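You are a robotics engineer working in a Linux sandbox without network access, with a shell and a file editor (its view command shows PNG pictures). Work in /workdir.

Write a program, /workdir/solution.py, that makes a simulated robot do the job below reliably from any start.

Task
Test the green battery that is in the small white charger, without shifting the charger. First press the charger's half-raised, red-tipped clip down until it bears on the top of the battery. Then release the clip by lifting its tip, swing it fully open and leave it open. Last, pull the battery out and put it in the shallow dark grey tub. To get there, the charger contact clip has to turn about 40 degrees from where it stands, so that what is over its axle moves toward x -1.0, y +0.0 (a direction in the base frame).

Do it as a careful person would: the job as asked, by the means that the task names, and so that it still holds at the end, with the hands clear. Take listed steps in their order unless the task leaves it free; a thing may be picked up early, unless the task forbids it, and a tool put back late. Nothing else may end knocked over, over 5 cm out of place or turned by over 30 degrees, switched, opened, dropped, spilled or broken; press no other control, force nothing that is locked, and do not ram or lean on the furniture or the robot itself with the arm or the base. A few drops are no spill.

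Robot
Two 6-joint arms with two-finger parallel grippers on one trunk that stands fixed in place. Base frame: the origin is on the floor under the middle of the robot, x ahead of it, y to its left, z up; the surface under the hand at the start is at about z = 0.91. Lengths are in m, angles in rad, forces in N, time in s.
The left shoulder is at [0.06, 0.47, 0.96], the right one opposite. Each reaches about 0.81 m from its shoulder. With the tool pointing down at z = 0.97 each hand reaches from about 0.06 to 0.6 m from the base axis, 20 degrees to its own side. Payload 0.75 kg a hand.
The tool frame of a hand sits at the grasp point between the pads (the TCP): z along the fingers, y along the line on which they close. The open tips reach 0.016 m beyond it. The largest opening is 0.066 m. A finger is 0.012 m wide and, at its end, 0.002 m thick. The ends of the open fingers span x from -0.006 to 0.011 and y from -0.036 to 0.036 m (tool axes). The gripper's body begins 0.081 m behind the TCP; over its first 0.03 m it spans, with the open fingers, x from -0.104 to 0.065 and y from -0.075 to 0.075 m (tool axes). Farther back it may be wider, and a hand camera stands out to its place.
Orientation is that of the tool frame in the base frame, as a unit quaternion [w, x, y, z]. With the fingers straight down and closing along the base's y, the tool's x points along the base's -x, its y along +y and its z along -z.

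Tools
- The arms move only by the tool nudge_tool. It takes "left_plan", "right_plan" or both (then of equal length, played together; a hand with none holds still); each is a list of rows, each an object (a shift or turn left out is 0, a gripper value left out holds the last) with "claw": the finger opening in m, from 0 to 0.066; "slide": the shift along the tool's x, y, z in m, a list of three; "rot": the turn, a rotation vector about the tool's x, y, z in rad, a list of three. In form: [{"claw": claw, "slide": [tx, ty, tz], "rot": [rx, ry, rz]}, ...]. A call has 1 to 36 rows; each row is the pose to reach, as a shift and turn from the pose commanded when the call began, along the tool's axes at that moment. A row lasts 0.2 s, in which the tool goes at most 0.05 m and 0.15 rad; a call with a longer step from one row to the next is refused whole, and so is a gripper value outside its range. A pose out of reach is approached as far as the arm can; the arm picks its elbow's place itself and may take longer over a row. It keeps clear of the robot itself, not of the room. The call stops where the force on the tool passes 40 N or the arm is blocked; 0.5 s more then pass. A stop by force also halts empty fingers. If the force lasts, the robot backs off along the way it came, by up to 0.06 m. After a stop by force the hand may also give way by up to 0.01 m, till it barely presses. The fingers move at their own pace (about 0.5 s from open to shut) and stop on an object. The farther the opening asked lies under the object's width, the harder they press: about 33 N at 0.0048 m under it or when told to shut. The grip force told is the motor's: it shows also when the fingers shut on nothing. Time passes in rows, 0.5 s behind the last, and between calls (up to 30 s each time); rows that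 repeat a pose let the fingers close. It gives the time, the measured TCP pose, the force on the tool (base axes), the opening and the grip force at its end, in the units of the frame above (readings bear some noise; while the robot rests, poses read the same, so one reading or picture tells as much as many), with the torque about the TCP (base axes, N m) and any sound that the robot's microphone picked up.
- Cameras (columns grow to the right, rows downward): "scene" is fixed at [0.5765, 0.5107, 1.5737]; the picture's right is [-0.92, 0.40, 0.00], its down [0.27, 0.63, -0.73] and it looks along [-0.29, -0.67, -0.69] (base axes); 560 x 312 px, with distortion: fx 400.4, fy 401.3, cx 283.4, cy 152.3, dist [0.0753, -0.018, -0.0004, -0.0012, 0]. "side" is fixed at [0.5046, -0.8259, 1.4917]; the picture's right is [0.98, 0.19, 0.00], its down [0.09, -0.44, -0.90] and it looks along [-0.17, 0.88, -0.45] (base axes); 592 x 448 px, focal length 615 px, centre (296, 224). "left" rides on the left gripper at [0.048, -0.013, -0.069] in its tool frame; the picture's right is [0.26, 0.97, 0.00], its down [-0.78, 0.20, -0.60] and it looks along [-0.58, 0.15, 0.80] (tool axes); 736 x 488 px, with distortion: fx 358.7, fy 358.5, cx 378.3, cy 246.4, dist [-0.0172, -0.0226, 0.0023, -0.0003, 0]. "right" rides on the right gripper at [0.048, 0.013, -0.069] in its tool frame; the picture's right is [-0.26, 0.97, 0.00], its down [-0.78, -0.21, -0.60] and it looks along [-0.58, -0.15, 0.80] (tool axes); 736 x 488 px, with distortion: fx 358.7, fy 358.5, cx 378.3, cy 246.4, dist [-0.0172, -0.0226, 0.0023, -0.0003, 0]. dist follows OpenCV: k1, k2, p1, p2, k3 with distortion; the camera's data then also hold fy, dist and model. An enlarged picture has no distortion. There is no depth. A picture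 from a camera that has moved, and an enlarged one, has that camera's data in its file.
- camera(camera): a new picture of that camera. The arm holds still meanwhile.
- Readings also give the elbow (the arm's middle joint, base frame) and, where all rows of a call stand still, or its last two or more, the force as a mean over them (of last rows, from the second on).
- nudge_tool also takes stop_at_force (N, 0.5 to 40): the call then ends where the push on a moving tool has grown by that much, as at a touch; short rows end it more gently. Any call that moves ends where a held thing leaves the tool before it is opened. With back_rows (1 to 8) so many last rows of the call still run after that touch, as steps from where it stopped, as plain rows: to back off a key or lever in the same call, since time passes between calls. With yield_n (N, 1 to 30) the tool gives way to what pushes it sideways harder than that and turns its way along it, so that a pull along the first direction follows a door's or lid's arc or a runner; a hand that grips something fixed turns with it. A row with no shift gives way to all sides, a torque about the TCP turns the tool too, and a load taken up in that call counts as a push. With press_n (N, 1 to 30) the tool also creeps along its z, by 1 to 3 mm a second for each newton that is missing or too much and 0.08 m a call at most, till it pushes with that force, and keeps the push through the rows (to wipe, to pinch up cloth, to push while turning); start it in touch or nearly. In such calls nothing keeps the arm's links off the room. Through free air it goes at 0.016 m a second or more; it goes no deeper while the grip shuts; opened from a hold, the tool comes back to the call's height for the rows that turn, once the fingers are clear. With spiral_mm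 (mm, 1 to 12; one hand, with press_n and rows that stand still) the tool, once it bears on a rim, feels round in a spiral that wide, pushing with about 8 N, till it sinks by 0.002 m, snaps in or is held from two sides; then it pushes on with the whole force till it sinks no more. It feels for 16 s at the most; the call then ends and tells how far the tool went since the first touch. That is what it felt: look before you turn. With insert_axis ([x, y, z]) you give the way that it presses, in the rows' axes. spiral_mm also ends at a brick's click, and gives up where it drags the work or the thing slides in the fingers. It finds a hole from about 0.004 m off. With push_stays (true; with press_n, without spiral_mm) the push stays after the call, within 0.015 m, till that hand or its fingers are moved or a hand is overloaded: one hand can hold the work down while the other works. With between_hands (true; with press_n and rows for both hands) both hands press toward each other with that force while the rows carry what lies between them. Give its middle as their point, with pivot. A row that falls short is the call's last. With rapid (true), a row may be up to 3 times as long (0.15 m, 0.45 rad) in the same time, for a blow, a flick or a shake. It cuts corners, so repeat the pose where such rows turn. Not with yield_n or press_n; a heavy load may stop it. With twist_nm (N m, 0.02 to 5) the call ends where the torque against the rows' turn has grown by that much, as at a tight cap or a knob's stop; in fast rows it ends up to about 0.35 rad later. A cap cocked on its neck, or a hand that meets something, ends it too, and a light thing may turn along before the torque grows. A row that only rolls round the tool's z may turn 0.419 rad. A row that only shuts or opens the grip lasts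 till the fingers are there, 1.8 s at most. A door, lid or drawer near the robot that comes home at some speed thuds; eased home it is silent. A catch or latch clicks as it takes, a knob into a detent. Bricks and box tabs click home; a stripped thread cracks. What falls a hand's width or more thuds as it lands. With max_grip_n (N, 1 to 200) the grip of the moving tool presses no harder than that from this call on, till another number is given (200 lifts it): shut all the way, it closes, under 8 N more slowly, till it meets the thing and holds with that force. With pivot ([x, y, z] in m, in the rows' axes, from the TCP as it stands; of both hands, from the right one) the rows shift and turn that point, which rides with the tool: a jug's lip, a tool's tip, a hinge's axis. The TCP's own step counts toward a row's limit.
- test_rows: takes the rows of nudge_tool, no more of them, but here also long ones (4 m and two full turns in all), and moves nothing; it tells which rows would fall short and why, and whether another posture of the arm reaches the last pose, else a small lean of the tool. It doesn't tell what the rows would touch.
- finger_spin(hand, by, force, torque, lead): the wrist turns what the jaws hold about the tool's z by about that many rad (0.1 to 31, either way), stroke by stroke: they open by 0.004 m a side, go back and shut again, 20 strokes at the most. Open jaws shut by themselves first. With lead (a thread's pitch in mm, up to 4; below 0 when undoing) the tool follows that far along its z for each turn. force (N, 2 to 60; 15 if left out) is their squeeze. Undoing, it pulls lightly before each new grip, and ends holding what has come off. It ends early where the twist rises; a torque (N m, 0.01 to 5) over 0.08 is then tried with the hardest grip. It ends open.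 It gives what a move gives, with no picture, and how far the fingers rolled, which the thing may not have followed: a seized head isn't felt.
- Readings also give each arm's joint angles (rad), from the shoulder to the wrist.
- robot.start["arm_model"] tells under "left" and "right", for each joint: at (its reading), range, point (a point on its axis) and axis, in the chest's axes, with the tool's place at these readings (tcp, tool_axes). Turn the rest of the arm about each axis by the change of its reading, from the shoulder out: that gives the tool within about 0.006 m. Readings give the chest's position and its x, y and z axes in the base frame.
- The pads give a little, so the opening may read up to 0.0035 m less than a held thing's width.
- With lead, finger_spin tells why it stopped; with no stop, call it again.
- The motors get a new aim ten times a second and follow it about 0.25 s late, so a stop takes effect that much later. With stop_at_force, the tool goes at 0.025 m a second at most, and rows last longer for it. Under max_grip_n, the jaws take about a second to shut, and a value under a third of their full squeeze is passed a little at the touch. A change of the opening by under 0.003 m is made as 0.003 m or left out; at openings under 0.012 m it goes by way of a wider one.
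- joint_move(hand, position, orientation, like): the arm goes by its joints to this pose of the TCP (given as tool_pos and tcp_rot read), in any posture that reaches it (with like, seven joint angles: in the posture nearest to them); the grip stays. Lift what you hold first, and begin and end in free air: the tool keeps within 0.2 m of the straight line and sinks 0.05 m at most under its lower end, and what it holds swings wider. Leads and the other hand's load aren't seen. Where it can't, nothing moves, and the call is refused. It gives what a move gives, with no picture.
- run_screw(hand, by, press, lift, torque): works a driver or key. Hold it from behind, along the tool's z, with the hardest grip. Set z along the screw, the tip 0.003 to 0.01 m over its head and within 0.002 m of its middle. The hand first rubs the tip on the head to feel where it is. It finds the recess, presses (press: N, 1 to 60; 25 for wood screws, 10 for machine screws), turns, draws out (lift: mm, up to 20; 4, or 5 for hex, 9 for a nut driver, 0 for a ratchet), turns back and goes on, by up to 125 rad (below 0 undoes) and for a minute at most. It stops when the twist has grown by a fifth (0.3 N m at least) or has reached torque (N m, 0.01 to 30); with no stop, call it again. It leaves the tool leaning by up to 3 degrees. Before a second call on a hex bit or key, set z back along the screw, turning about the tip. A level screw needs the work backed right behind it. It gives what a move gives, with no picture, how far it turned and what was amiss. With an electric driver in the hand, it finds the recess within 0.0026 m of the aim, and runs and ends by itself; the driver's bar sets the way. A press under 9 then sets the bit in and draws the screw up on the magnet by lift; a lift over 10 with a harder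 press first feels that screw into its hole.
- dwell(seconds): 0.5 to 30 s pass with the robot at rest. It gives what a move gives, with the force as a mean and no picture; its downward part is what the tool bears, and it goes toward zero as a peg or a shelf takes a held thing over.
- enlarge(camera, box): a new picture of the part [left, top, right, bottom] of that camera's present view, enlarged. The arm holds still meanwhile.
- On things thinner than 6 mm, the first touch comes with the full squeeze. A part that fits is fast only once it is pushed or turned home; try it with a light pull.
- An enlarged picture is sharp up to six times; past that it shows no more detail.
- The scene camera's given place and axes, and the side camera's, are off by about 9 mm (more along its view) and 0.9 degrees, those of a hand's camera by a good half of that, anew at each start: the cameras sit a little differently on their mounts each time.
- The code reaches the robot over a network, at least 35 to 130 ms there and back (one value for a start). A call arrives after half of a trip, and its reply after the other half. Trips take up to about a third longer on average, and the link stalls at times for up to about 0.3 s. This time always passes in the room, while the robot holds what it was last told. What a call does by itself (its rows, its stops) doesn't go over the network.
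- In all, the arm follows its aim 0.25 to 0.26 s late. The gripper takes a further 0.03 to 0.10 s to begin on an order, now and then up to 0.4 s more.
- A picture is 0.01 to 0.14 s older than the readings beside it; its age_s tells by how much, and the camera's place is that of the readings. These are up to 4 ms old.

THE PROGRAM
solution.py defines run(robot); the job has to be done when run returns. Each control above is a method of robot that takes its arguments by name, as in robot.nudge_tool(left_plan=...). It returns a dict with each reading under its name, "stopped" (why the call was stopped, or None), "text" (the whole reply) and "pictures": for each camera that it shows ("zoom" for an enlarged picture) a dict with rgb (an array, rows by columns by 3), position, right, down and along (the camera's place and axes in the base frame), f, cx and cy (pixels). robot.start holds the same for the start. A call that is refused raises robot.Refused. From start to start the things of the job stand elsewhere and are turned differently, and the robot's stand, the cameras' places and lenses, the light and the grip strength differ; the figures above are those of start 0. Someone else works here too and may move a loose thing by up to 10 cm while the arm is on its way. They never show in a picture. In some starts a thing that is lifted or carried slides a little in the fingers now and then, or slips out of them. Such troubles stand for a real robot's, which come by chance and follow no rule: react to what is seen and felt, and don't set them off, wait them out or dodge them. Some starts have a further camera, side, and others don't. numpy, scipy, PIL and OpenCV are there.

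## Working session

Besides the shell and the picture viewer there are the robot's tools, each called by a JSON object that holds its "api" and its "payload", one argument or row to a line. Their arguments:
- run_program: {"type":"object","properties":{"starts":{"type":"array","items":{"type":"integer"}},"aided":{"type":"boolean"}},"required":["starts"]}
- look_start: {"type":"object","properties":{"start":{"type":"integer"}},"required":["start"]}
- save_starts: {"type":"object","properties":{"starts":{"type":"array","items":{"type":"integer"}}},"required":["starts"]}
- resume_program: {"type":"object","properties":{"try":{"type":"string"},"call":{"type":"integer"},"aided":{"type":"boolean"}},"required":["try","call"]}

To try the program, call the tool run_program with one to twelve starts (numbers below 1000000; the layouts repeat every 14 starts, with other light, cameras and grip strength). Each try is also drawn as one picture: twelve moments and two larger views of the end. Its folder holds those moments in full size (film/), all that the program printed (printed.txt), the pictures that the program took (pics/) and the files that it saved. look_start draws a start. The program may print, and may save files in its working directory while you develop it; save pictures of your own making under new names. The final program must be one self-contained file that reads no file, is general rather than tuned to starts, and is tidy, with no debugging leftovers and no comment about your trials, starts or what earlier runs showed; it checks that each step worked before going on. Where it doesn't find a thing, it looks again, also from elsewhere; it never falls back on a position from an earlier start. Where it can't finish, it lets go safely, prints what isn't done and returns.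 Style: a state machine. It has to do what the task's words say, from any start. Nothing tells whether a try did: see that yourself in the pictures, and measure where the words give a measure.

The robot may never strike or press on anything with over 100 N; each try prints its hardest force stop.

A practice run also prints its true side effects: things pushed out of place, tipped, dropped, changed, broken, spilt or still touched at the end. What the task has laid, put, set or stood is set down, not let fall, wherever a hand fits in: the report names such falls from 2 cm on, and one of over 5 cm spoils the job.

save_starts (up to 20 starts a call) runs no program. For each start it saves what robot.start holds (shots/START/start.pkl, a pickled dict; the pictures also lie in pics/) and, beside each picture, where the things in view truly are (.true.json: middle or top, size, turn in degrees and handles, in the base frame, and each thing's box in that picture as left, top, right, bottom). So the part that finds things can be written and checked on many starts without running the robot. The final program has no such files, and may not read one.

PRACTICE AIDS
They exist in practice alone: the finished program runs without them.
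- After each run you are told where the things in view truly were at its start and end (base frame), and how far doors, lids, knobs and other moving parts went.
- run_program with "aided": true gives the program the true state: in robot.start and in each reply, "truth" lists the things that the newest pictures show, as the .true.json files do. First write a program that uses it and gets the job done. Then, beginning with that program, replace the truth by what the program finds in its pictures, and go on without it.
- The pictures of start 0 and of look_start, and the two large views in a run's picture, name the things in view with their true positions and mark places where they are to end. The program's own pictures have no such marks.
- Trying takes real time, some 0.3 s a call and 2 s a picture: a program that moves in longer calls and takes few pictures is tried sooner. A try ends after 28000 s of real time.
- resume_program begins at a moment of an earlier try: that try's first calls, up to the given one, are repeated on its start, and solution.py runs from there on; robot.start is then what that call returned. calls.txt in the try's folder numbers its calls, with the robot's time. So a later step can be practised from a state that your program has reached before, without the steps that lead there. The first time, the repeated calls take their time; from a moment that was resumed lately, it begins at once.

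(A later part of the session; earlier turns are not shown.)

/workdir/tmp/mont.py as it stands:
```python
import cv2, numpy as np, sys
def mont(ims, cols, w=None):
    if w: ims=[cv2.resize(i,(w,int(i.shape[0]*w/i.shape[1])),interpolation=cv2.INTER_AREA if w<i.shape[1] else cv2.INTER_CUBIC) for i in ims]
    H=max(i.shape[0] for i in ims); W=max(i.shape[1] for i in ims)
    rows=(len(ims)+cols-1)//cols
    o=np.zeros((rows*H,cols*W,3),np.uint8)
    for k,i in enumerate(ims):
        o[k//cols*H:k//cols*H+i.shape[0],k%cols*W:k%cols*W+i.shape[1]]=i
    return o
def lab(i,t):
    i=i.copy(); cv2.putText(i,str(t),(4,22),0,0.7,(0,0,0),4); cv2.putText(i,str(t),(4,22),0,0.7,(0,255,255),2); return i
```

View /workdir/tmp/a.png

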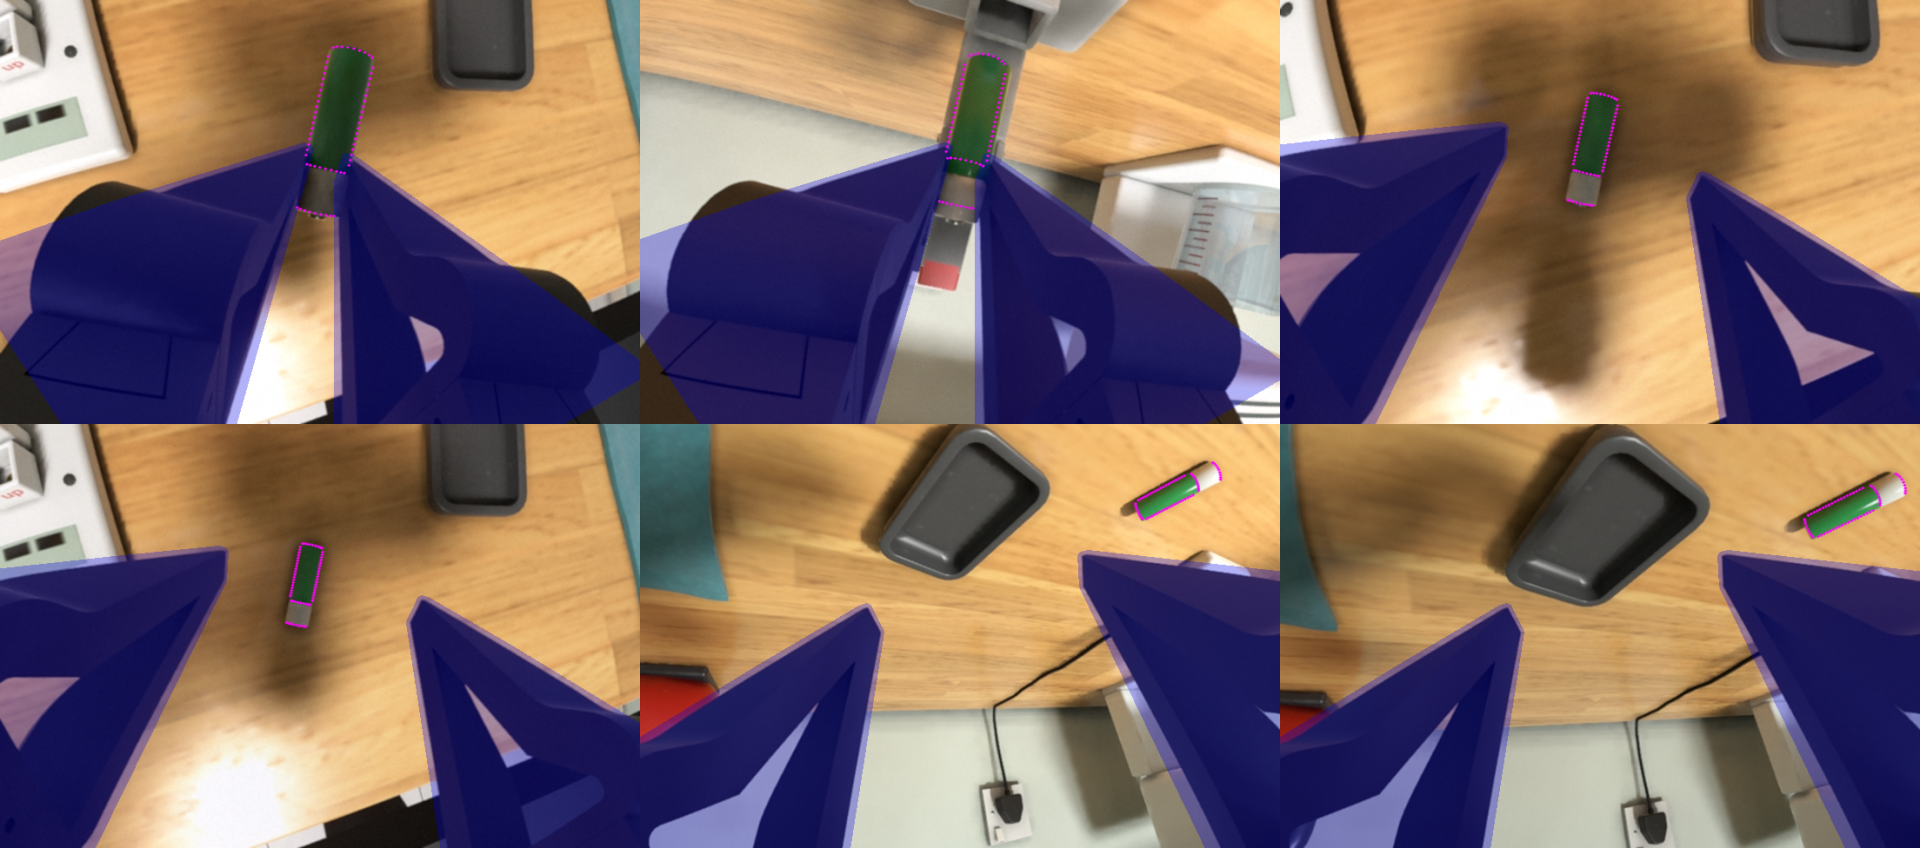

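```bash
cd /workdir; ls; ls src dev tmp runs; cat src/10_geometry.py src/20_view.py
```

```text
dev
pics
runs
shots
solution.py
src
start0
tmp
dev:
arm.py
core.py
debug.py
det.py
exp2.py
exp3.py
exp4.py
exp5.py
exp6.py
exp7.py
exp8.py
exp9.py
legacy.py
vis.py

runs:
002_start0
003_start0
004_start0
005_start0
005_start2
005_start5
005_start7
005_start8
005_start9
006_start0
006_start4
007_start0
008_start0
009_start0
010_start0
010_start4
010_start7
011_start0

src:
10_geometry.py
20_view.py
30_things.py
40_arm.py

tmp:
a.png
b.png
ba.pkl
ba.py
ba2.pkl
ba2.py
c.png
feat.py
fin.py
left.png
lib.py
lib2.py
mk.sh
mont.py
scene.png
show.sh
sil.py
t1.py
t2.py
t3.py
t4.py
t5.py
t6.py
t7.py
wire.py
"""Test the battery in the charger, then lay it in the tub.

A state machine: SURVEY, PRESS, OPEN, PULL, CARRY, CHECK. RELAY and PICK bring the battery to the
other hand where the tub is out of reach; PICK also takes it up again after a slip.
Lengths are in m, angles in rad. A pose is a 4 x 4 matrix.
"""
import itertools

import cv2
import numpy as np
from numpy import radians as rad
from numpy.linalg import norm
from scipy.spatial.transform import Rotation

HANDS = ('left', 'right')
COUNTER_Z = 0.91
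X, Y, Z = np.eye(3)


class Trouble(Exception):
    """A step cannot be done."""


# ---------------------------------------------------------------- geometry

def turn(vector):
    return Rotation.from_rotvec(vector).as_matrix()


def turn_of(matrix):
    return Rotation.from_matrix(matrix).as_rotvec()


def unit(vector):
    return np.asarray(vector, float) / norm(vector)


def frame(axes=np.eye(3), origin=(0, 0, 0)):
    pose = np.eye(4)
    pose[:3, :3], pose[:3, 3] = axes, origin
    return pose


def shift(*offset):
    return frame(origin=offset)


def inverse(pose):
    return frame(pose[:3, :3].T, -pose[:3, :3].T @ pose[:3, 3])


def apply(pose, points):
    return np.asarray(points) @ pose[:3, :3].T + pose[:3, 3]


def yaw_of(pose):
    return np.arctan2(pose[1, 0], pose[0, 0])


def level(origin, yaw):
    """An upright pose."""
    return frame(turn(yaw * Z), origin)


def pointing(heading, pitch, roll=0.0):
    """Tool axes with the fingers toward a heading and pitched below the horizontal."""
    return Rotation.from_euler('ZYZ', [heading, np.pi / 2 + pitch, roll]).as_matrix()


def grid(*axes):
    return np.array(list(itertools.product(*axes)), float)


class Chain:
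    """Kinematics of one arm: pan, shoulder, elbow and a three-joint wrist."""

    def __init__(self, start, hand):
        model = start['arm_model'][hand]
        chest = frame(np.transpose(start['chest axes']), start['chest position'])
        point, at = apply(chest, model['point']), model['at']
        links = [point[3] - point[1], point[5] - point[3], apply(chest, model['tcp']) - point[5]]
        ahead = np.cross(chest[:3, :3] @ model['axis'][1], Z)
        upper, fore = (np.arctan2(link @ ahead, link[2]) for link in links[:2])
        self.shoulder = point[1]
        self.lengths = norm(links, axis=1)
        self.limits = np.array(model['range'])
        self.side = np.sign(model['axis'][0][2])
        self.zero = (np.arctan2(ahead[1], ahead[0]) - self.side * at[0],
                     upper - at[1], fore - at[1] - at[3])

    def link_axes(self, q):
        pan = turn((self.zero[0] + self.side * q[0]) * Z)
        return pan @ turn((self.zero[1] + q[1]) * Y), pan @ turn((self.zero[2] + q[1] + q[3]) * Y)

    def elbow(self, q):
        return self.shoulder + self.lengths[0] * self.link_axes(q)[0][:, 2]

    def wrist(self, tool):
        return tool[..., :3, 3] - self.lengths[2] * tool[..., :3, 2]

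    def stretch(self, tool):
        """The share of the arm's full length that a pose takes."""
        return norm(self.wrist(tool) - self.shoulder, axis=-1) / self.lengths[:2].sum()

    def tool(self, q):
        fore = self.link_axes(q)[1]
        axes = fore @ Rotation.from_euler('ZYZ', [self.side * q[4], q[5], self.side * q[6]]).as_matrix()
        return frame(axes, self.elbow(q) + self.lengths[1] * fore[:, 2] + self.lengths[2] * axes[:, 2])

    def joints(self, tool):
        way = self.wrist(tool) - self.shoulder
        (upper, fore), span = self.lengths[:2], norm(way)
        slope = np.arctan2(norm(way[:2]), way[2])
        corner = [np.arccos(np.clip((a * a + span * span - b * b) / (2 * a * span), -1, 1))
                  for a, b in ((upper, fore), (fore, upper))]
        q = np.zeros(7)
        q[0] = self.side * (np.arctan2(way[1], way[0]) - self.zero[0])
        q[1] = slope - corner[0] - self.zero[1]
        q[3] = slope + corner[1] - self.zero[2] - q[1]
        rest = Rotation.from_matrix(self.link_axes(q)[1].T @ tool[:3, :3])
        q[4:] = rest.as_euler('ZYZ') * [self.side, 1, self.side]
        return q

    def reaches(self, tool, stretch=0.96):
        """Whether a pose lies within reach, off the joints' limits and off the wrist's dead point."""
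        if self.stretch(tool) > stretch:
            return False
        q = self.joints(tool)
        room = np.delete(np.minimum(q - self.limits[:, 0], self.limits[:, 1] - q), 2)
        return room.min() > 0.12 and q[5] > 0.25 and abs(q[4]) < 2.0


# ---------------------------------------------------------------- pictures and edge fitting

class View:
    """A picture with its camera's data. `hidden` marks the pixels that the robot's own hand covers."""

    def __init__(self, picture):
        self.rgb = cv2.GaussianBlur(picture['rgb'][..., :3].astype(np.float32), (0, 0), 0.8)
        self.hidden = np.zeros(self.rgb.shape[:2], np.uint8)
        self.focal = np.array([picture['f'], picture.get('fy', picture['f'])])
        self.centre = np.array([picture['cx'], picture['cy']]) - 0.5
        self.dist = np.array(picture.get('dist', np.zeros(5)), float)
        axes = np.transpose([picture['right'], picture['down'], picture['along']])
        self.pose = frame(Rotation.from_matrix(axes).as_matrix(), picture['position'])

    def pixels(self, points):
        """Where points, given in the camera's frame, show in the picture."""
        depth = np.maximum(points[..., 2], 1e-3)
        x, y = points[..., 0] / depth, points[..., 1] / depth
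        k1, k2, p1, p2, k3 = self.dist
        r = np.minimum(x * x + y * y, 2.0)
        gain = 1 + r * (k1 + r * (k2 + r * k3))
        bent = [x * gain + 2 * p1 * x * y + p2 * (r + 2 * x * x),
                y * gain + 2 * p2 * x * y + p1 * (r + 2 * y * y)]
        return np.clip(np.stack(bent, -1) * self.focal + self.centre, -3e4, 3e4)

    def on_plane(self, pixels, height):
        """Where the rays through pixels meet a level plane, in the base frame."""
        flat = (np.reshape(pixels, (-1, 1, 2)) - self.centre) / self.focal
        flat = cv2.undistortPoints(flat, np.eye(3), self.dist).reshape(-1, 2)
        rays = np.c_[flat, np.ones(len(flat))] @ self.pose[:3, :3].T
        return self.pose[:3, 3] + rays * (height - self.pose[2, 3]) / np.minimum(rays[:, 2:], -1e-3)

    def hide(self, points):
        """Mark the outline of a body, given in the camera's frame, as hidden."""
        hull = cv2.convexHull(self.pixels(points).astype(np.int32))
        cv2.fillConvexPoly(self.hidden, hull, 1)
        cv2.polylines(self.hidden, [hull], True, 1, 7)

    def layer(self, measure):
        """One number a pixel, from its red, green and blue; NaN where it is hidden."""
        return np.where(self.hidden, np.nan, measure(*np.moveaxis(self.rgb, 2, 0))).astype(np.float32)

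    def read(self, measure, points):
        """The measure at rows and columns of points in the base frame."""
        return sample(self.layer(measure), self.pixels(apply(inverse(self.pose), points)))


def brightness(r, g, b):
    return (r + g + b) / 3


def paleness(r, g, b):
    return np.minimum(np.minimum(r, g), b)


def liveliness(r, g, b):
    """Low on dark grey, higher on what is coloured or light, also in shadow."""
    return 1.25 * np.maximum(np.maximum(r, g), b) - paleness(r, g, b)


def colourfulness(r, g, b):
    return 30 + np.maximum(np.maximum(r, g), b) - paleness(r, g, b)


def warmth(r, g, b):
    return 110 + r - g


def greenness(r, g, b):
    return (g - np.maximum(r, b)) / (g + 20)


def redness(r, g, b):
    return (r - g - 2 * np.abs(g - b)) / (r + 20)


def sample(image, pixels):
    pixels = pixels.astype(np.float32)
    return cv2.remap(image, pixels[..., 0], pixels[..., 1], cv2.INTER_LINEAR,
                     borderMode=cv2.BORDER_CONSTANT, borderValue=np.nan)


# An edge model has a row for each point: its place, the edge's direction, and the side on which
# the picture's measure is higher.

def segment(a, b, outward, count, trim=0.1):
    a, b = np.array(a, float), np.array(b, float)
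    points = a + (b - a) * np.linspace(trim, 1 - trim, count)[:, None]
    return np.c_[points, np.tile(np.r_[unit(b - a), outward], (count, 1))]


def rectangle(x0, x1, y0, y1, spacing, z=0.0, trim=0.15):
    corners = np.array([(x0, y0, z), (x1, y0, z), (x1, y1, z), (x0, y1, z)])
    return np.vstack([segment(a, b, np.cross(unit(b - a), Z), max(3, int(norm(b - a) / spacing)), trim)
                      for a, b in zip(corners, np.roll(corners, -1, 0))])


def arc(centre, radius, angles, outward=None):
    radial = np.c_[np.cos(angles), np.sin(angles), 0 * angles]
    side = radial if outward is None else np.tile(outward, (len(angles), 1))
    return np.c_[centre + radius * radial, np.cross(Z, radial), side]


def normals(view, pose, edges):
    """The pixels of an edge model and the directions across its edges."""
    at, along, out = (view.pixels(apply(pose, edges[:, :3] + 1e-4 * way))
                      for way in (0, edges[:, 3:6], edges[:, 6:9]))
    across = (along - at)[:, ::-1] * [-1, 1]
    across /= norm(across, axis=1, keepdims=True) + 1e-12
    return at, across * np.where(((out - at) * across).sum(1) < 0, -1, 1)[:, None]


def rises(image, at, across, reach, least):
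    """The nearest clear rise across each edge point: its pixel, whether found, whether in view."""
    offsets = np.arange(-reach - 1.5, reach + 1.6, 0.5)
    profile = sample(image, at[:, None] + offsets[:, None] * across[:, None])
    in_view, profile = np.isfinite(profile).all(1), np.nan_to_num(profile)
    slope, offsets = profile[:, 4:] - profile[:, :-4], offsets[3:-3]
    contrast = (slope / (np.abs(np.maximum(profile[:, 4:], profile[:, :-4])) + 8))[:, 1:-1]
    contrast *= (slope[:, 1:-1] >= slope[:, :-2]) & (slope[:, 1:-1] > slope[:, 2:])
    best = np.argmax(np.minimum(contrast, 3 * least) * (1 - 0.5 * np.abs(offsets) / reach), 1)
    rows = np.arange(len(at))
    a, b, c = (slope[rows, best + k] for k in range(3))
    offset = offsets[best] + 0.25 * np.clip((a - c) / np.minimum(a - 2 * b + c, -1e-6), -1, 1)
    return at + offset[:, None] * across, in_view & (contrast[rows, best] > least), in_view


class Fit:
    """A model's pose in the camera, with the share of its points that are in view and that agree."""

    def __init__(self, pose, in_view=0.0, agree=0.0):
        self.pose, self.in_view, self.agree = pose, in_view, agree


def fit_edges(view, image, pose, edges, spread, reaches, least=0.05, slack=1.2):
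    """Move a model onto the picture's edges; `spread` tells how far each of its six axes may give."""
    change, spread = np.zeros(6), np.asarray(spread, float)

    def moved(by):
        return pose @ frame(turn(by[3:]), by[:3])

    def miss(by):
        return ((view.pixels(apply(moved(by), edges[found, :3])) - hits[found]) * across[found]).sum(1)

    for reach in reaches:
        at, across = normals(view, moved(change), edges)
        hits, found, in_view = rises(image, at, across, reach, least)
        if found.sum() < 8:
            return Fit(pose)
        scale = max(0.5, reach / 5)
        for _ in range(4):
            error = miss(change)
            slope = np.transpose([(miss(change + 1e-6 * e) - error) / 1e-6 for e in np.eye(6)])
            weighted = slope.T / (scale ** 2 + error ** 2)
            change -= np.linalg.solve(weighted @ slope + np.diag(spread ** -2),
                                      weighted @ error + change / spread ** 2)
    return Fit(moved(change), in_view.mean(), (np.abs(miss(change)) < slack).sum() / in_view.sum())


def best_shift(view, image, pose, edges, span, gap=1.5, most=0.12):
    """Shift a model, by up to `span`, to where the picture rises most across its edges."""
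    across = gap * normals(view, pose, edges)[1]
    points = apply(pose, edges[:, :3])
    ray = unit(points.mean(0))
    right = unit(np.cross(Y, ray))
    steps = np.arange(-span, span + 1e-6, 0.001)
    shifts = grid(steps, steps, steps[::3]) @ np.array([right, np.cross(ray, right), ray])
    scores = []
    for part in np.array_split(shifts, 1 + len(shifts) // 4000):
        at = view.pixels(points + part[:, None])
        high, low = sample(image, at + across), sample(image, at - across)
        scores.extend(np.nan_to_num(np.clip((high - low) / (high + low + 10), -0.4 * most, most)).mean(1))
    return shift(*shifts[np.argmax(scores)]) @ pose
```

```bash
cd /workdir; cat src/30_things.py
```

```text
# ---------------------------------------------------------------- the hand

LOWER_TIP = np.array([0.0076, 0, 0.016])
UPPER_TIP = np.array([-0.0024, 0, 0.016])
PINCH = np.array([0.0026, 0, 0.008])
WIDE = 0.066


def finger_points(width, side, depths):
    """Corners of a finger, in the tool's frame, at these distances behind its end."""
    return np.array([(x, side * (width / 2 + y), LOWER_TIP[2] - d) for d in depths
                     for y, flare in ((0.08 * d, 0.29), (0.002 + 0.41 * d, 0.22))
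                     for x in (UPPER_TIP[0] - 0.345 * d, LOWER_TIP[0] + flare * d)])


def nominal_mount(hand):
    side = 1 if hand == 'left' else -1
    right, along = np.array([0.256 * side, 0.9667, 0]), np.array([-0.577, 0.153 * side, 0.802])
    axes = Rotation.from_matrix(np.transpose([right, np.cross(along, right), along])).as_matrix()
    return frame(axes, (0.048, -0.013 * side, -0.071))


def fit_mount(view, hand, width):
    """The pose of the tool in its own camera, from the outline of the open fingers."""
    edges = []
    for side in (1, -1):
        inner = side * width / 2 * Y
        upper, lower = UPPER_TIP + inner, LOWER_TIP + inner
        edges += [segment(upper, lower, Z, 8, 0.2),
                  segment(upper, upper + (-0.017, side * 0.0045, -0.05), (-1, -side, 0), 16, 0.05),
                  segment(lower + side * 0.0017 * Y, lower + (0.0063, side * 0.014, -0.03),
                          (1, side, 0), 12, 0.08)]
    edges, image = np.vstack(edges), view.layer(brightness)
    pose = best_shift(view, image, inverse(nominal_mount(hand)), edges, 0.02, gap=3, most=0.3)
    return fit_edges(view, image, pose, edges, [0.005] * 3 + [0.004] * 3, (8, 5, 3), least=0.12)


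# ---------------------------------------------------------------- the charger
# Its frame lies on its top face, under the battery, with x toward the clip's post.

DECK_Z = COUNTER_Z + 0.0165
CLIP_AXLE = np.array([0.020, 0, 0.0555])
CLIP_LENGTH, CLIP_UNDER, CLIP_OVER, CLIP_OPEN = 0.0575, -0.001, 0.005, rad(100)
SEATED = frame(turn(np.pi / 2 * Y), (0, 0, 0.028))
DASH_X, DASH_GAP = -0.03675, 0.0189
LAMPS = np.array([(-0.0075, -0.028, 0), (-0.0075, 0.028, 0)])
PANEL = np.vstack([rectangle(-0.0533, -0.0314, -0.025, 0.025, 0.0025)]
                  + [arc(lamp, 0.0033, rad(np.arange(0, 360, 30))) for lamp in LAMPS])
DASHES = np.vstack([rectangle(-0.04, -0.0335, y, y + 0.0141, 0.002) for y in (-0.0165, 0.0024)])


def on_clip(angle, along, over):
    """A point that rides on the clip, in the charger's frame."""
    return CLIP_AXLE + turn(angle * Y) @ (-along, 0, over)


def upright(view, fit, height, slack):
    """Whether a fitted thing stands about upright and about at its height."""
    pose = view.pose @ fit.pose
    return pose[2, 2] > np.cos(rad(14)) and abs(pose[2, 3] - height) < slack


def find_charger(view):
    """Look all over a picture for the charger, by the two dashes of its display."""
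    grey, dashes = brightness(*np.moveaxis(view.rgb, 2, 0)), []
    for size in (15, 41):
        light = cv2.morphologyEx(grey, cv2.MORPH_CLOSE, np.ones((size, size), np.uint8))
        dark = (grey < 0.62 * light) & (view.hidden == 0)
        _, _, stats, middles = cv2.connectedComponentsWithStats(dark.astype(np.uint8))
        for count, middle in zip(stats[1:, cv2.CC_STAT_AREA], middles[1:]):
            if 8 <= count < 4000:
                a, b, c = view.on_plane(middle + [(0, 0), (1, 0), (0, 1)], DECK_Z)
                area = count * norm(np.cross(b - a, c - a))
                if 35e-6 < area < 200e-6 and all(norm(a - other) > 0.002 for other in dashes):
                    dashes.append(a)
    eye, image, fits = view.pose[:3, 3], view.layer(paleness), []
    for a, b in itertools.permutations(dashes, 2):
        if 0.75 < norm(a - b) / DASH_GAP < 1.3:
            middle = eye + ((a + b) / 2 - eye) * DASH_GAP / norm(a - b)
            pose = inverse(view.pose) @ level(middle, np.arctan2(*(a - b)[:2] * [-1, 1])) @ shift(-DASH_X, 0, 0)
            mm = 1e-3 * view.focal[0] / max(pose[2, 3], 0.05)
            fits.append(fit_edges(view, image, pose, np.vstack([PANEL, DASHES]), [0.02] * 3 + [0.06] * 3,
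                                  (max(4, 3 * mm), max(3, 2 * mm), 3, 2)))
    fits = [f for f in fits if f.in_view > 0.9 and f.agree > 0.7 and upright(view, f, DECK_Z, 0.05)]
    return max(fits, key=lambda f: f.agree, default=None)


def track_charger(view, charger, span, lean, dashes):
    """Fit the charger near where it is thought to be."""
    pose, image = inverse(view.pose) @ charger, view.layer(paleness)
    green = battery_edges(pose @ SEATED, 0.004)[0]
    green = np.c_[apply(SEATED, green[:, :3]), green[:, 3:6] @ SEATED[:3, :3].T, green[:, 6:] @ SEATED[:3, :3].T]
    edges = np.vstack([PANEL, green] + [DASHES] * dashes)
    pose = best_shift(view, image, pose, edges, span)
    fit = fit_edges(view, image, pose, edges, [0.005] * 3 + [lean] * 3, (5, 3, 2, 2))
    return fit if fit.in_view > 0.6 and fit.agree > 0.6 and upright(view, fit, DECK_Z, 0.03) else None


def clip_angle(view, fit):
    """The clip's angle, from its red tip; None if that isn't seen."""
    angles = rad(np.arange(-8, 108, 0.5))
    block = grid(np.linspace(0.046, CLIP_LENGTH, 5) * -1, np.linspace(-0.008, 0.008, 7), (CLIP_UNDER, CLIP_OVER))
    tips = np.array([CLIP_AXLE + block @ turn(angle * Y).T for angle in angles])
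    red = np.nan_to_num(view.layer(redness)) > 0.15
    outlines = view.pixels(apply(fit.pose, tips))
    swept, scores = np.zeros(red.shape, np.uint8), []
    cv2.fillConvexPoly(swept, cv2.convexHull(outlines.reshape(-1, 2).astype(np.int32)), 1)
    red &= cv2.dilate(swept, np.ones((7, 7), np.uint8)) > 0
    for outline in outlines:
        tip = np.zeros(red.shape, np.uint8)
        cv2.fillConvexPoly(tip, cv2.convexHull((16 * outline).astype(np.int32)), 1, shift=4)
        scores.append(np.count_nonzero(red[tip > 0]) / max(np.count_nonzero(red | (tip > 0)), 1))
    weights = np.clip(np.array(scores) - 0.93 * max(scores), 0, None)
    return np.average(angles, weights=weights) if max(scores) > 0.25 else None


# ---------------------------------------------------------------- the battery
# Its frame lies in its middle, with x along it toward the green foot.

BATTERY_RADIUS, BATTERY_END, BAND_X = 0.007, 0.0243, -0.0105


def battery_edges(pose, foot=BATTERY_END):
    """Edges of the battery as the camera sees it: the green part up to `foot`, and the two ends."""
    eye = inverse(pose)[:3, 3]
    facing = np.arctan2(eye[2], eye[1])
    limb = np.arccos(BATTERY_RADIUS / max(norm(eye[1:]), 0.02))

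    def ring(x, middle, outward):
        angles = middle + np.linspace(-1, 1, 9)
        return arc((0, 0, x), BATTERY_RADIUS, angles, outward * Z)[:, [2, 0, 1, 5, 3, 4, 8, 6, 7]]

    green = [ring(BAND_X, facing, -1)]
    for angle in (facing - limb, facing + limb):
        out = np.array([0, np.cos(angle), np.sin(angle)])
        ends = [BATTERY_RADIUS * out + x * X for x in (BAND_X + 0.001, foot)]
        green.append(segment(*ends, out, int((foot - BAND_X) / 0.0018), 0.05))
    ends = [ring(side * BATTERY_END, facing + np.pi * (side * eye[0] > BATTERY_END), side) for side in (1, -1)]
    return np.vstack(green), np.vstack(ends)


def fit_battery(view, pose, spread):
    image = view.layer(warmth)
    for reaches in ((10, 6), (4, 3)):
        fit = fit_edges(view, image, pose, np.vstack(battery_edges(pose)), spread, reaches, 0.04, 1.8)
        pose = fit.pose
    return fit


def green_patches(view):
    """The outline of each green patch, in pixels."""
    green = (np.nan_to_num(view.layer(greenness)) > 0.1).astype(np.uint8)
    green = cv2.morphologyEx(green, cv2.MORPH_CLOSE, np.ones((5, 5), np.uint8))
    outlines = cv2.findContours(green, cv2.RETR_EXTERNAL, cv2.CHAIN_APPROX_NONE)[0]
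    return [outline[:, 0].astype(np.float32) for outline in outlines if cv2.contourArea(outline) > 15]


def find_battery(view, ground):
    """Fits of the battery, lying or standing, to each green patch of about its size."""
    fits = []
    for outline in green_patches(view):
        height = COUNTER_Z
        for _ in range(2):
            patch = view.on_plane(outline, height + BATTERY_RADIUS)
            height = min(float(ground(patch.mean(0))), DECK_Z)
        middle, (length, width), angle = cv2.minAreaRect(patch[:, :2].astype(np.float32))
        if not (0.006 < min(length, width) < 0.03 and 0.012 < max(length, width) < 0.08):
            continue
        yaw = rad(angle + 90 * (width > length))
        lying = [level((*middle, height + BATTERY_RADIUS), y) @ shift(-(BAND_X + BATTERY_END) / 2, 0, 0)
                 for y in (yaw, yaw + np.pi)]
        cap = grid(np.linspace(-0.022, -0.013, 4), [0], [0.005])
        pale = [np.nan_to_num(view.read(paleness, apply(pose, cap)[None])).mean() for pose in lying]
        foot = view.on_plane(outline.mean(0), height + BATTERY_END - BAND_X / 2 - BATTERY_END / 2)[0]
        standing = frame(SEATED[:3, :3], (*foot[:2], height + BATTERY_END))
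        fits.append(max((fit_battery(view, inverse(view.pose) @ pose, [0.006] * 3 + [0.01, lean, 0.15])
                         for pose, lean in ((lying[int(np.argmax(pale))], 0.15), (standing, 0.05))),
                        key=lambda f: f.agree))
    return fits


def find_held(view, mount, grasp):
    """The battery's pose in the fingers, which it may have left by sliding or turning; or None."""
    fits = []
    for slide, swing in grid(np.arange(-0.018, 0.019, 0.003), rad([-20, 0, 20])):
        pose = inverse(mount) @ shift(*PINCH) @ frame(turn(swing * Y)) @ shift(*-PINCH) @ grasp @ shift(slide, 0, 0)
        fit = fit_battery(view, pose, [0.004, 0.001, 0.003, 0.01, 0.15, 0.02])
        fits.append((fit.agree * fit.in_view - abs(slide) - 0.05 * abs(swing), fit.agree, mount @ fit.pose))
    _, agree, pose = max(fits, key=lambda f: f[0])
    along = unit(pose[:3, 0] * [1, 0, 1])
    side = np.sign(grasp[1, 1]) * Y
    return frame(np.transpose([along, side, np.cross(along, side)]), pose[:3, 3] * [1, 0, 1]) if agree > 0.5 else None


# ---------------------------------------------------------------- the tub
# Its frame lies on the counter, under its middle, with x along it.

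TUB_OUTER, TUB_INNER = np.array([0.048, 0.033]), np.array([0.041, 0.026])
TUB_FLOOR, TUB_HEIGHT = 0.004, 0.020


def tub_ring(inset, z, corner):
    x, y = TUB_OUTER - inset
    rows = [segment((-x + corner, s * y, z), (x - corner, s * y, z), s * Y, 16, 0.02) for s in (1, -1)]
    rows += [segment((s * x, -y + corner, z), (s * x, y - corner, z), s * X, 10, 0.03) for s in (1, -1)]
    for sx, sy in grid((1, -1), (1, -1)):
        middle = np.arctan2(sy, sx)
        rows.append(arc((sx * (x - corner), sy * (y - corner), z), corner, middle + rad([-25, 0, 25])))
    return np.vstack(rows)


def tub_edges(view, pose):
    """The tub's outline as the camera sees it: of rim and foot, the outer one at each point."""
    rings = np.array([tub_ring(0, 0.0185, 0.015), tub_ring(0.0065, 0.001, 0.0095)])
    at, across = normals(view, pose, rings[0])
    outermost = np.argmax(((view.pixels(apply(pose, rings[..., :3])) - at) * across).sum(-1), 0)
    return rings[outermost, np.arange(rings.shape[1])]


def fit_tub(view, tub, span, lean):
    """Fit the tub near where it is thought to be."""
    pose, image = inverse(view.pose) @ tub, view.layer(colourfulness)
    mm = 1e-3 * view.focal[0] / max(pose[2, 3], 0.05)
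    pose = best_shift(view, image, pose, tub_edges(view, pose), span, gap=max(1.5, 1.5 * mm), most=0.45)
    for reaches in ((max(3, 4 * mm), max(3, 2.5 * mm)), (max(2, 1.5 * mm), max(2, 1.2 * mm))):
        fit = fit_edges(view, image, pose, tub_edges(view, pose), [0.008] * 3 + [lean, lean, 0.08],
                        reaches, 0.14, max(0.8, 0.7 * mm))
        pose = fit.pose
    return fit


def find_tub(view):
    """Look all over a picture for dark grey patches of the tub's shape; give their fits."""
    cell = 0.0025
    xs, ys = np.arange(0.15, 0.9, cell), np.arange(-0.7, 0.7, cell)
    top = view.read(liveliness, np.stack(np.meshgrid(xs, ys, COUNTER_Z + 0.012, indexing='ij'), -1)[:, :, 0])
    if np.isfinite(top).sum() < 500:
        return []
    dark = np.clip(1.7 - 4 * top / np.nanpercentile(top, 85), 0, 1)
    dark = np.nan_to_num(dark, nan=0.4).astype(np.float32)
    near = np.stack(np.meshgrid(*[np.arange(-30, 31) * cell] * 2, indexing='ij'), -1)
    yaws, scores = rad(np.arange(0, 180, 7.5)), []
    for yaw in yaws:
        out = (np.abs(near @ turn(yaw * Z)[:2, :2]) - TUB_OUTER).max(-1)
        inside, around = out < -0.003, (out > 0.005) & (out < 0.018)
        scores.append(cv2.filter2D(dark, -1, inside / inside.sum() - around / around.sum()))
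    scores, fits = np.array(scores), []
    while len(fits) < 8 and scores.max() > 0.3:
        k, i, j = np.unravel_index(np.argmax(scores), scores.shape)
        fits.append(fit_tub(view, level((xs[i], ys[j], COUNTER_Z), yaws[k]), 0.012, 0.03))
        scores[:, max(i - 20, 0):i + 20, max(j - 20, 0):j + 20] = 0
    return [f for f in fits if f.in_view > 0.5 and f.agree > 0.7 and upright(view, f, COUNTER_Z, 0.05)]
```

```bash
cd /workdir; cat src/40_arm.py; cat dev/debug.py; cat tmp/mk.sh; cat tmp/show.sh; cat tmp/lib2.py
```

```text
# ---------------------------------------------------------------- one arm

class Arm:
    """An arm with its camera. `pose` is the reading, corrected by what the camera last saw."""

    def __init__(self, robot, hand):
        self.robot, self.hand = robot, hand
        self.chain = Chain(robot.start, hand)
        self.rise, self.lean = 0.0, np.eye(3)
        self.learned = np.zeros((2, 7))
        self.take(robot.start)
        self.aim = None
        self.mount = nominal_mount(hand)

    def take(self, reply):
        self.reading = self.chain.tool(np.array(reply[self.hand + '_joint angles']))
        self.reading[:3, 3] = reply[self.hand + '_tool_pos']
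        self.q = self.chain.joints(self.reading)
        self.width = reply[self.hand + '_gripper_width']

    @property
    def pose(self):
        return frame(self.lean @ self.reading[:3, :3], self.reading[:3, 3] + self.rise * Z)

    def as_read(self, pose):
        return frame(self.lean.T @ pose[:3, :3], pose[:3, 3] - self.rise * Z)

    def joints(self, pose):
        return self.chain.joints(self.as_read(pose))

    def anchor(self, seen, height, yaw=None):
        """Place an upright thing of known height from its pose in the camera.

        The thing takes its level place from the arm; the arm takes its height and lean from the thing.
        """
        tool = inverse(self.mount @ seen)
        if yaw is None:
            yaw = yaw_of(self.pose @ self.mount @ seen)
        tool = level(height * Z, yaw) @ tool
        self.rise = tool[2, 3] - self.reading[2, 3]
        self.lean = tool[:3, :3] @ self.reading[:3, :3].T
        return level([*(self.reading[:2, 3] - tool[:2, 3]), height], yaw)

    def leads(self, q):
        """How far the aim must lie beyond each joint, rising and falling, against weight and friction."""
        arm = norm((self.chain.wrist(self.chain.tool(q)) - self.chain.shoulder)[:2])
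        return self.learned + 1e-3 * np.array([[2.5, -3, 0, -0.5, 2, 2.5, 2.5],
                                               [-2.5, -10 - 78 * arm, 0, -15, -3, -3, -2.5]])

    def restart(self):
        """Make the commanded pose a known one, a little above where the hand stands."""
        q = self.chain.joints(shift(0, 0, 0.005) @ self.reading)
        pose = self.chain.tool(q)
        x, y, z, w = Rotation.from_matrix(pose[:3, :3]).as_quat()
        self.take(self.robot.joint_move(hand=self.hand, position=pose[:3, 3].tolist(),
                                        orientation=[w, x, y, z], like=q.tolist()))
        self.aim = q

    def send(self, aims, claw):
        """Play joint aims as rows; tell whether they all ran."""
        for first in range(0, len(aims), 36):
            back, rows = inverse(self.chain.tool(self.aim)), []
            for self.aim in aims[first:first + 36]:
                step = back @ self.chain.tool(self.aim)
                rows.append({'slide': step[:3, 3].tolist(), 'rot': turn_of(step[:3, :3]).tolist()})
                if claw is not None:
                    rows[-1]['claw'] = claw
            reply = self.robot.nudge_tool(**{self.hand + '_plan': rows})
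            self.take(reply)
            if reply['stopped'] or any('out of reach' in key for key in reply):
                self.aim = None
                return False
        return True

    def follow(self, path, claw=None, learn=True):
        """Follow a list of joint angles, leading each joint through its dead band."""
        if self.aim is None:
            self.restart()
        q, aim, aims, sense = self.q, self.aim, [], np.zeros(7)
        for goal in path:
            change, (rising, falling) = goal - q, self.leads(goal)
            moving = np.abs(change) > 3e-4
            aim = np.where(moving, goal + np.where(change > 0, rising, falling), aim + change)
            sense = np.where(moving, np.sign(change), sense)
            aims.append(aim)
            q = goal
        if not self.send(aims + [aim] * 2, claw):
            return False
        if learn:
            share = np.array([np.where(sense > 0, 0.6, 0.3), np.where(sense < 0, 0.6, 0.3)])
            self.learned += share * np.clip(q - self.q, -0.012, 0.012) * (sense != 0)
        return True

    def line(self, poses, step):
        """Joint angles along straight lines through the poses."""
        path = []
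        for a, b in zip(poses, poses[1:]):
            way, swing = b[:3, 3] - a[:3, 3], turn_of(a[:3, :3].T @ b[:3, :3])
            count = int(max(1, np.ceil(norm(way) / step), np.ceil(norm(swing) / 0.08)))
            path += [self.joints(frame(a[:3, :3] @ turn(swing * t), a[:3, 3] + way * t))
                     for t in np.arange(1, count + 1) / count]
        return path

    def sweep(self, a, b):
        """Joint angles along the plain joint move between two poses."""
        a, b = self.joints(a), self.joints(b)
        tools = [self.chain.tool(q) for q in np.linspace(a, b, 13)]
        steps = [inverse(p) @ q for p, q in zip(tools, tools[1:])]
        pace = max(max(norm(s[:3, 3]) / 0.028, norm(turn_of(s[:3, :3])) / 0.1) for s in steps)
        return list(np.linspace(a, b, int(np.ceil(12 * pace)) + 2)[1:])

    def glide(self, *poses, step=0.015, claw=None, learn=True):
        return self.follow(self.line([self.pose, *poses], step), claw, learn)

    def settle(self, pose, within=0.0015, step=0.015, claw=None):
        """Go straight to a pose in free air and trim what is left."""
        for _ in range(3):
            self.glide(pose, step=step, claw=claw)
            if norm(self.pose[:3, 3] - pose[:3, 3]) < within:
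                break
        if norm(self.pose[:3, 3] - pose[:3, 3]) > 0.008:
            raise Trouble(f'the {self.hand} arm is held up')

    def grip(self, width):
        self.take(self.robot.nudge_tool(**{self.hand + '_plan': [{'claw': width}] * 3}))

    def look(self):
        return View(self.robot.camera(camera=self.hand)['pictures'][self.hand])


np.set_printoptions(precision=4,suppress=True,linewidth=170)
_follow=Arm.follow
def follow(s,path,claw=None,learn=True):
    ok=_follow(s,path,claw,learn); g=s.chain.tool(path[-1])
    print(' ',s.hand[0],len(path),'to',g[:3,3].round(3),'err',((s.reading[:3,3]-g[:3,3])*1000).round(1),'dq',((s.q-path[-1])*1000).round(0),'F',s.last[s.hand+'_contact_force'],'w',s.width,'' if ok else ('STOP',s.last['stopped'],[k for k in s.last if 'reach' in k]),*[(k,s.last[k]) for k in s.last if not k.startswith(('left','right','chest')) and k not in('time','text','stopped','truth','pictures')])
    return ok
Arm.follow=follow
_take=Arm.take
def take(s,r): s.last=r; _take(s,r)
Arm.take=take
def spy(robot,P,half=0.07,cam='side'):
    if cam not in robot.start['pictures']: cam='scene'
    c=robot.start['pictures'][cam]; d=np.array(P)-c['position']; z=d@c['along']; H,W=c['rgb'].shape[:2]
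    u=np.array([c['cx']+c['f']*(d@c['right'])/z, c['cy']+c['f']*(d@c['down'])/z]); w=c['f']/z*half
    try: r=robot.enlarge(camera=cam,box=[int(max(0,u[0]-w)),int(max(0,u[1]-w)),int(min(W,u[0]+w)),int(min(H,u[1]+w))])
    except robot.Refused: return
    print('   truth',*[(t['name'][-4:],t['now']) if 'now' in t else (t['name'][-4:],t.get('centre',t.get('top')),t.get('tilt'),t.get('yaw')) for t in r.get('truth',[]) if t['name'] in('charger contact clip','rechargeable battery','battery charger')])
    return {t['name']:t for t in r.get('truth',[])}
python3 -c "
old=''.join(open(f'dev/{n}.py').read() for n in ('core','vis','det'))
out=''.join(open(f).read() for f in ('src/10_geometry.py','src/20_view.py'))+'open_old='+repr(old)+'\n'+''.join(open(f).read() for f in ('dev/legacy.py','src/40_arm.py','dev/debug.py','$1'))
open('solution.py','w').write(out)"
d=${1:-$(ls -d runs/* | tail -1)}; grep -v "^right\|^chest\|^left" $d/printed.txt | sed 's/  */ /g' | cut -c1-170; python3 -c "
import sys,glob; sys.path.insert(0,'tmp')
from mont import *
cv2.imwrite('tmp/a.png',mont([lab(cv2.imread(f),f[-12:-9]) for f in sorted(glob.glob('$d/pics/*zoom.png'))],6,300))
"
import sys,json,glob,time,pickle; sys.path.insert(0,'tmp')
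for _f in sorted(glob.glob('src/[1-3]*.py')): exec(open(_f).read())
from mont import *
np.set_printoptions(precision=4,suppress=True,linewidth=170)
def load(f):
    c=json.load(open(f[:-4]+'.json')); c['rgb']=cv2.imread(f)[...,::-1]; v=View(c); v.raw=c['rgb']; return v
def truth(st,name):
    return [t for t in json.load(open(f'shots/{st%14}/pics/000_scene.true.json'))['things'] if t['name']==name][0]
def handview(f,hand,mount,width=.066):
    v=load(f); v.pose=v.pose@inverse(nominal_mount(hand))@mount
    for s in (1,-1): v.hide(apply(inverse(mount),finger_points(width,s,(0,.03,.06,.075))))
    return v
def mount_of(d,hand):
    f=fit_mount(load(f'{d}/pics/000_{hand}.png'),hand,.066); return inverse(f.pose)
def show(v,pose=None,edges=None,im=None,col=(255,0,255)):
    if im is None:
        im=np.ascontiguousarray(v.raw[...,::-1]).copy(); im[v.hidden>0]=(im[v.hidden>0]*.7+(70,0,0)).astype('u1')
    if pose is not None:
        for u in v.pixels(apply(pose,edges[:,:3])): cv2.circle(im,tuple((u*16).astype(int).tolist()),16,col,-1,cv2.LINE_AA,4)
    return im
```

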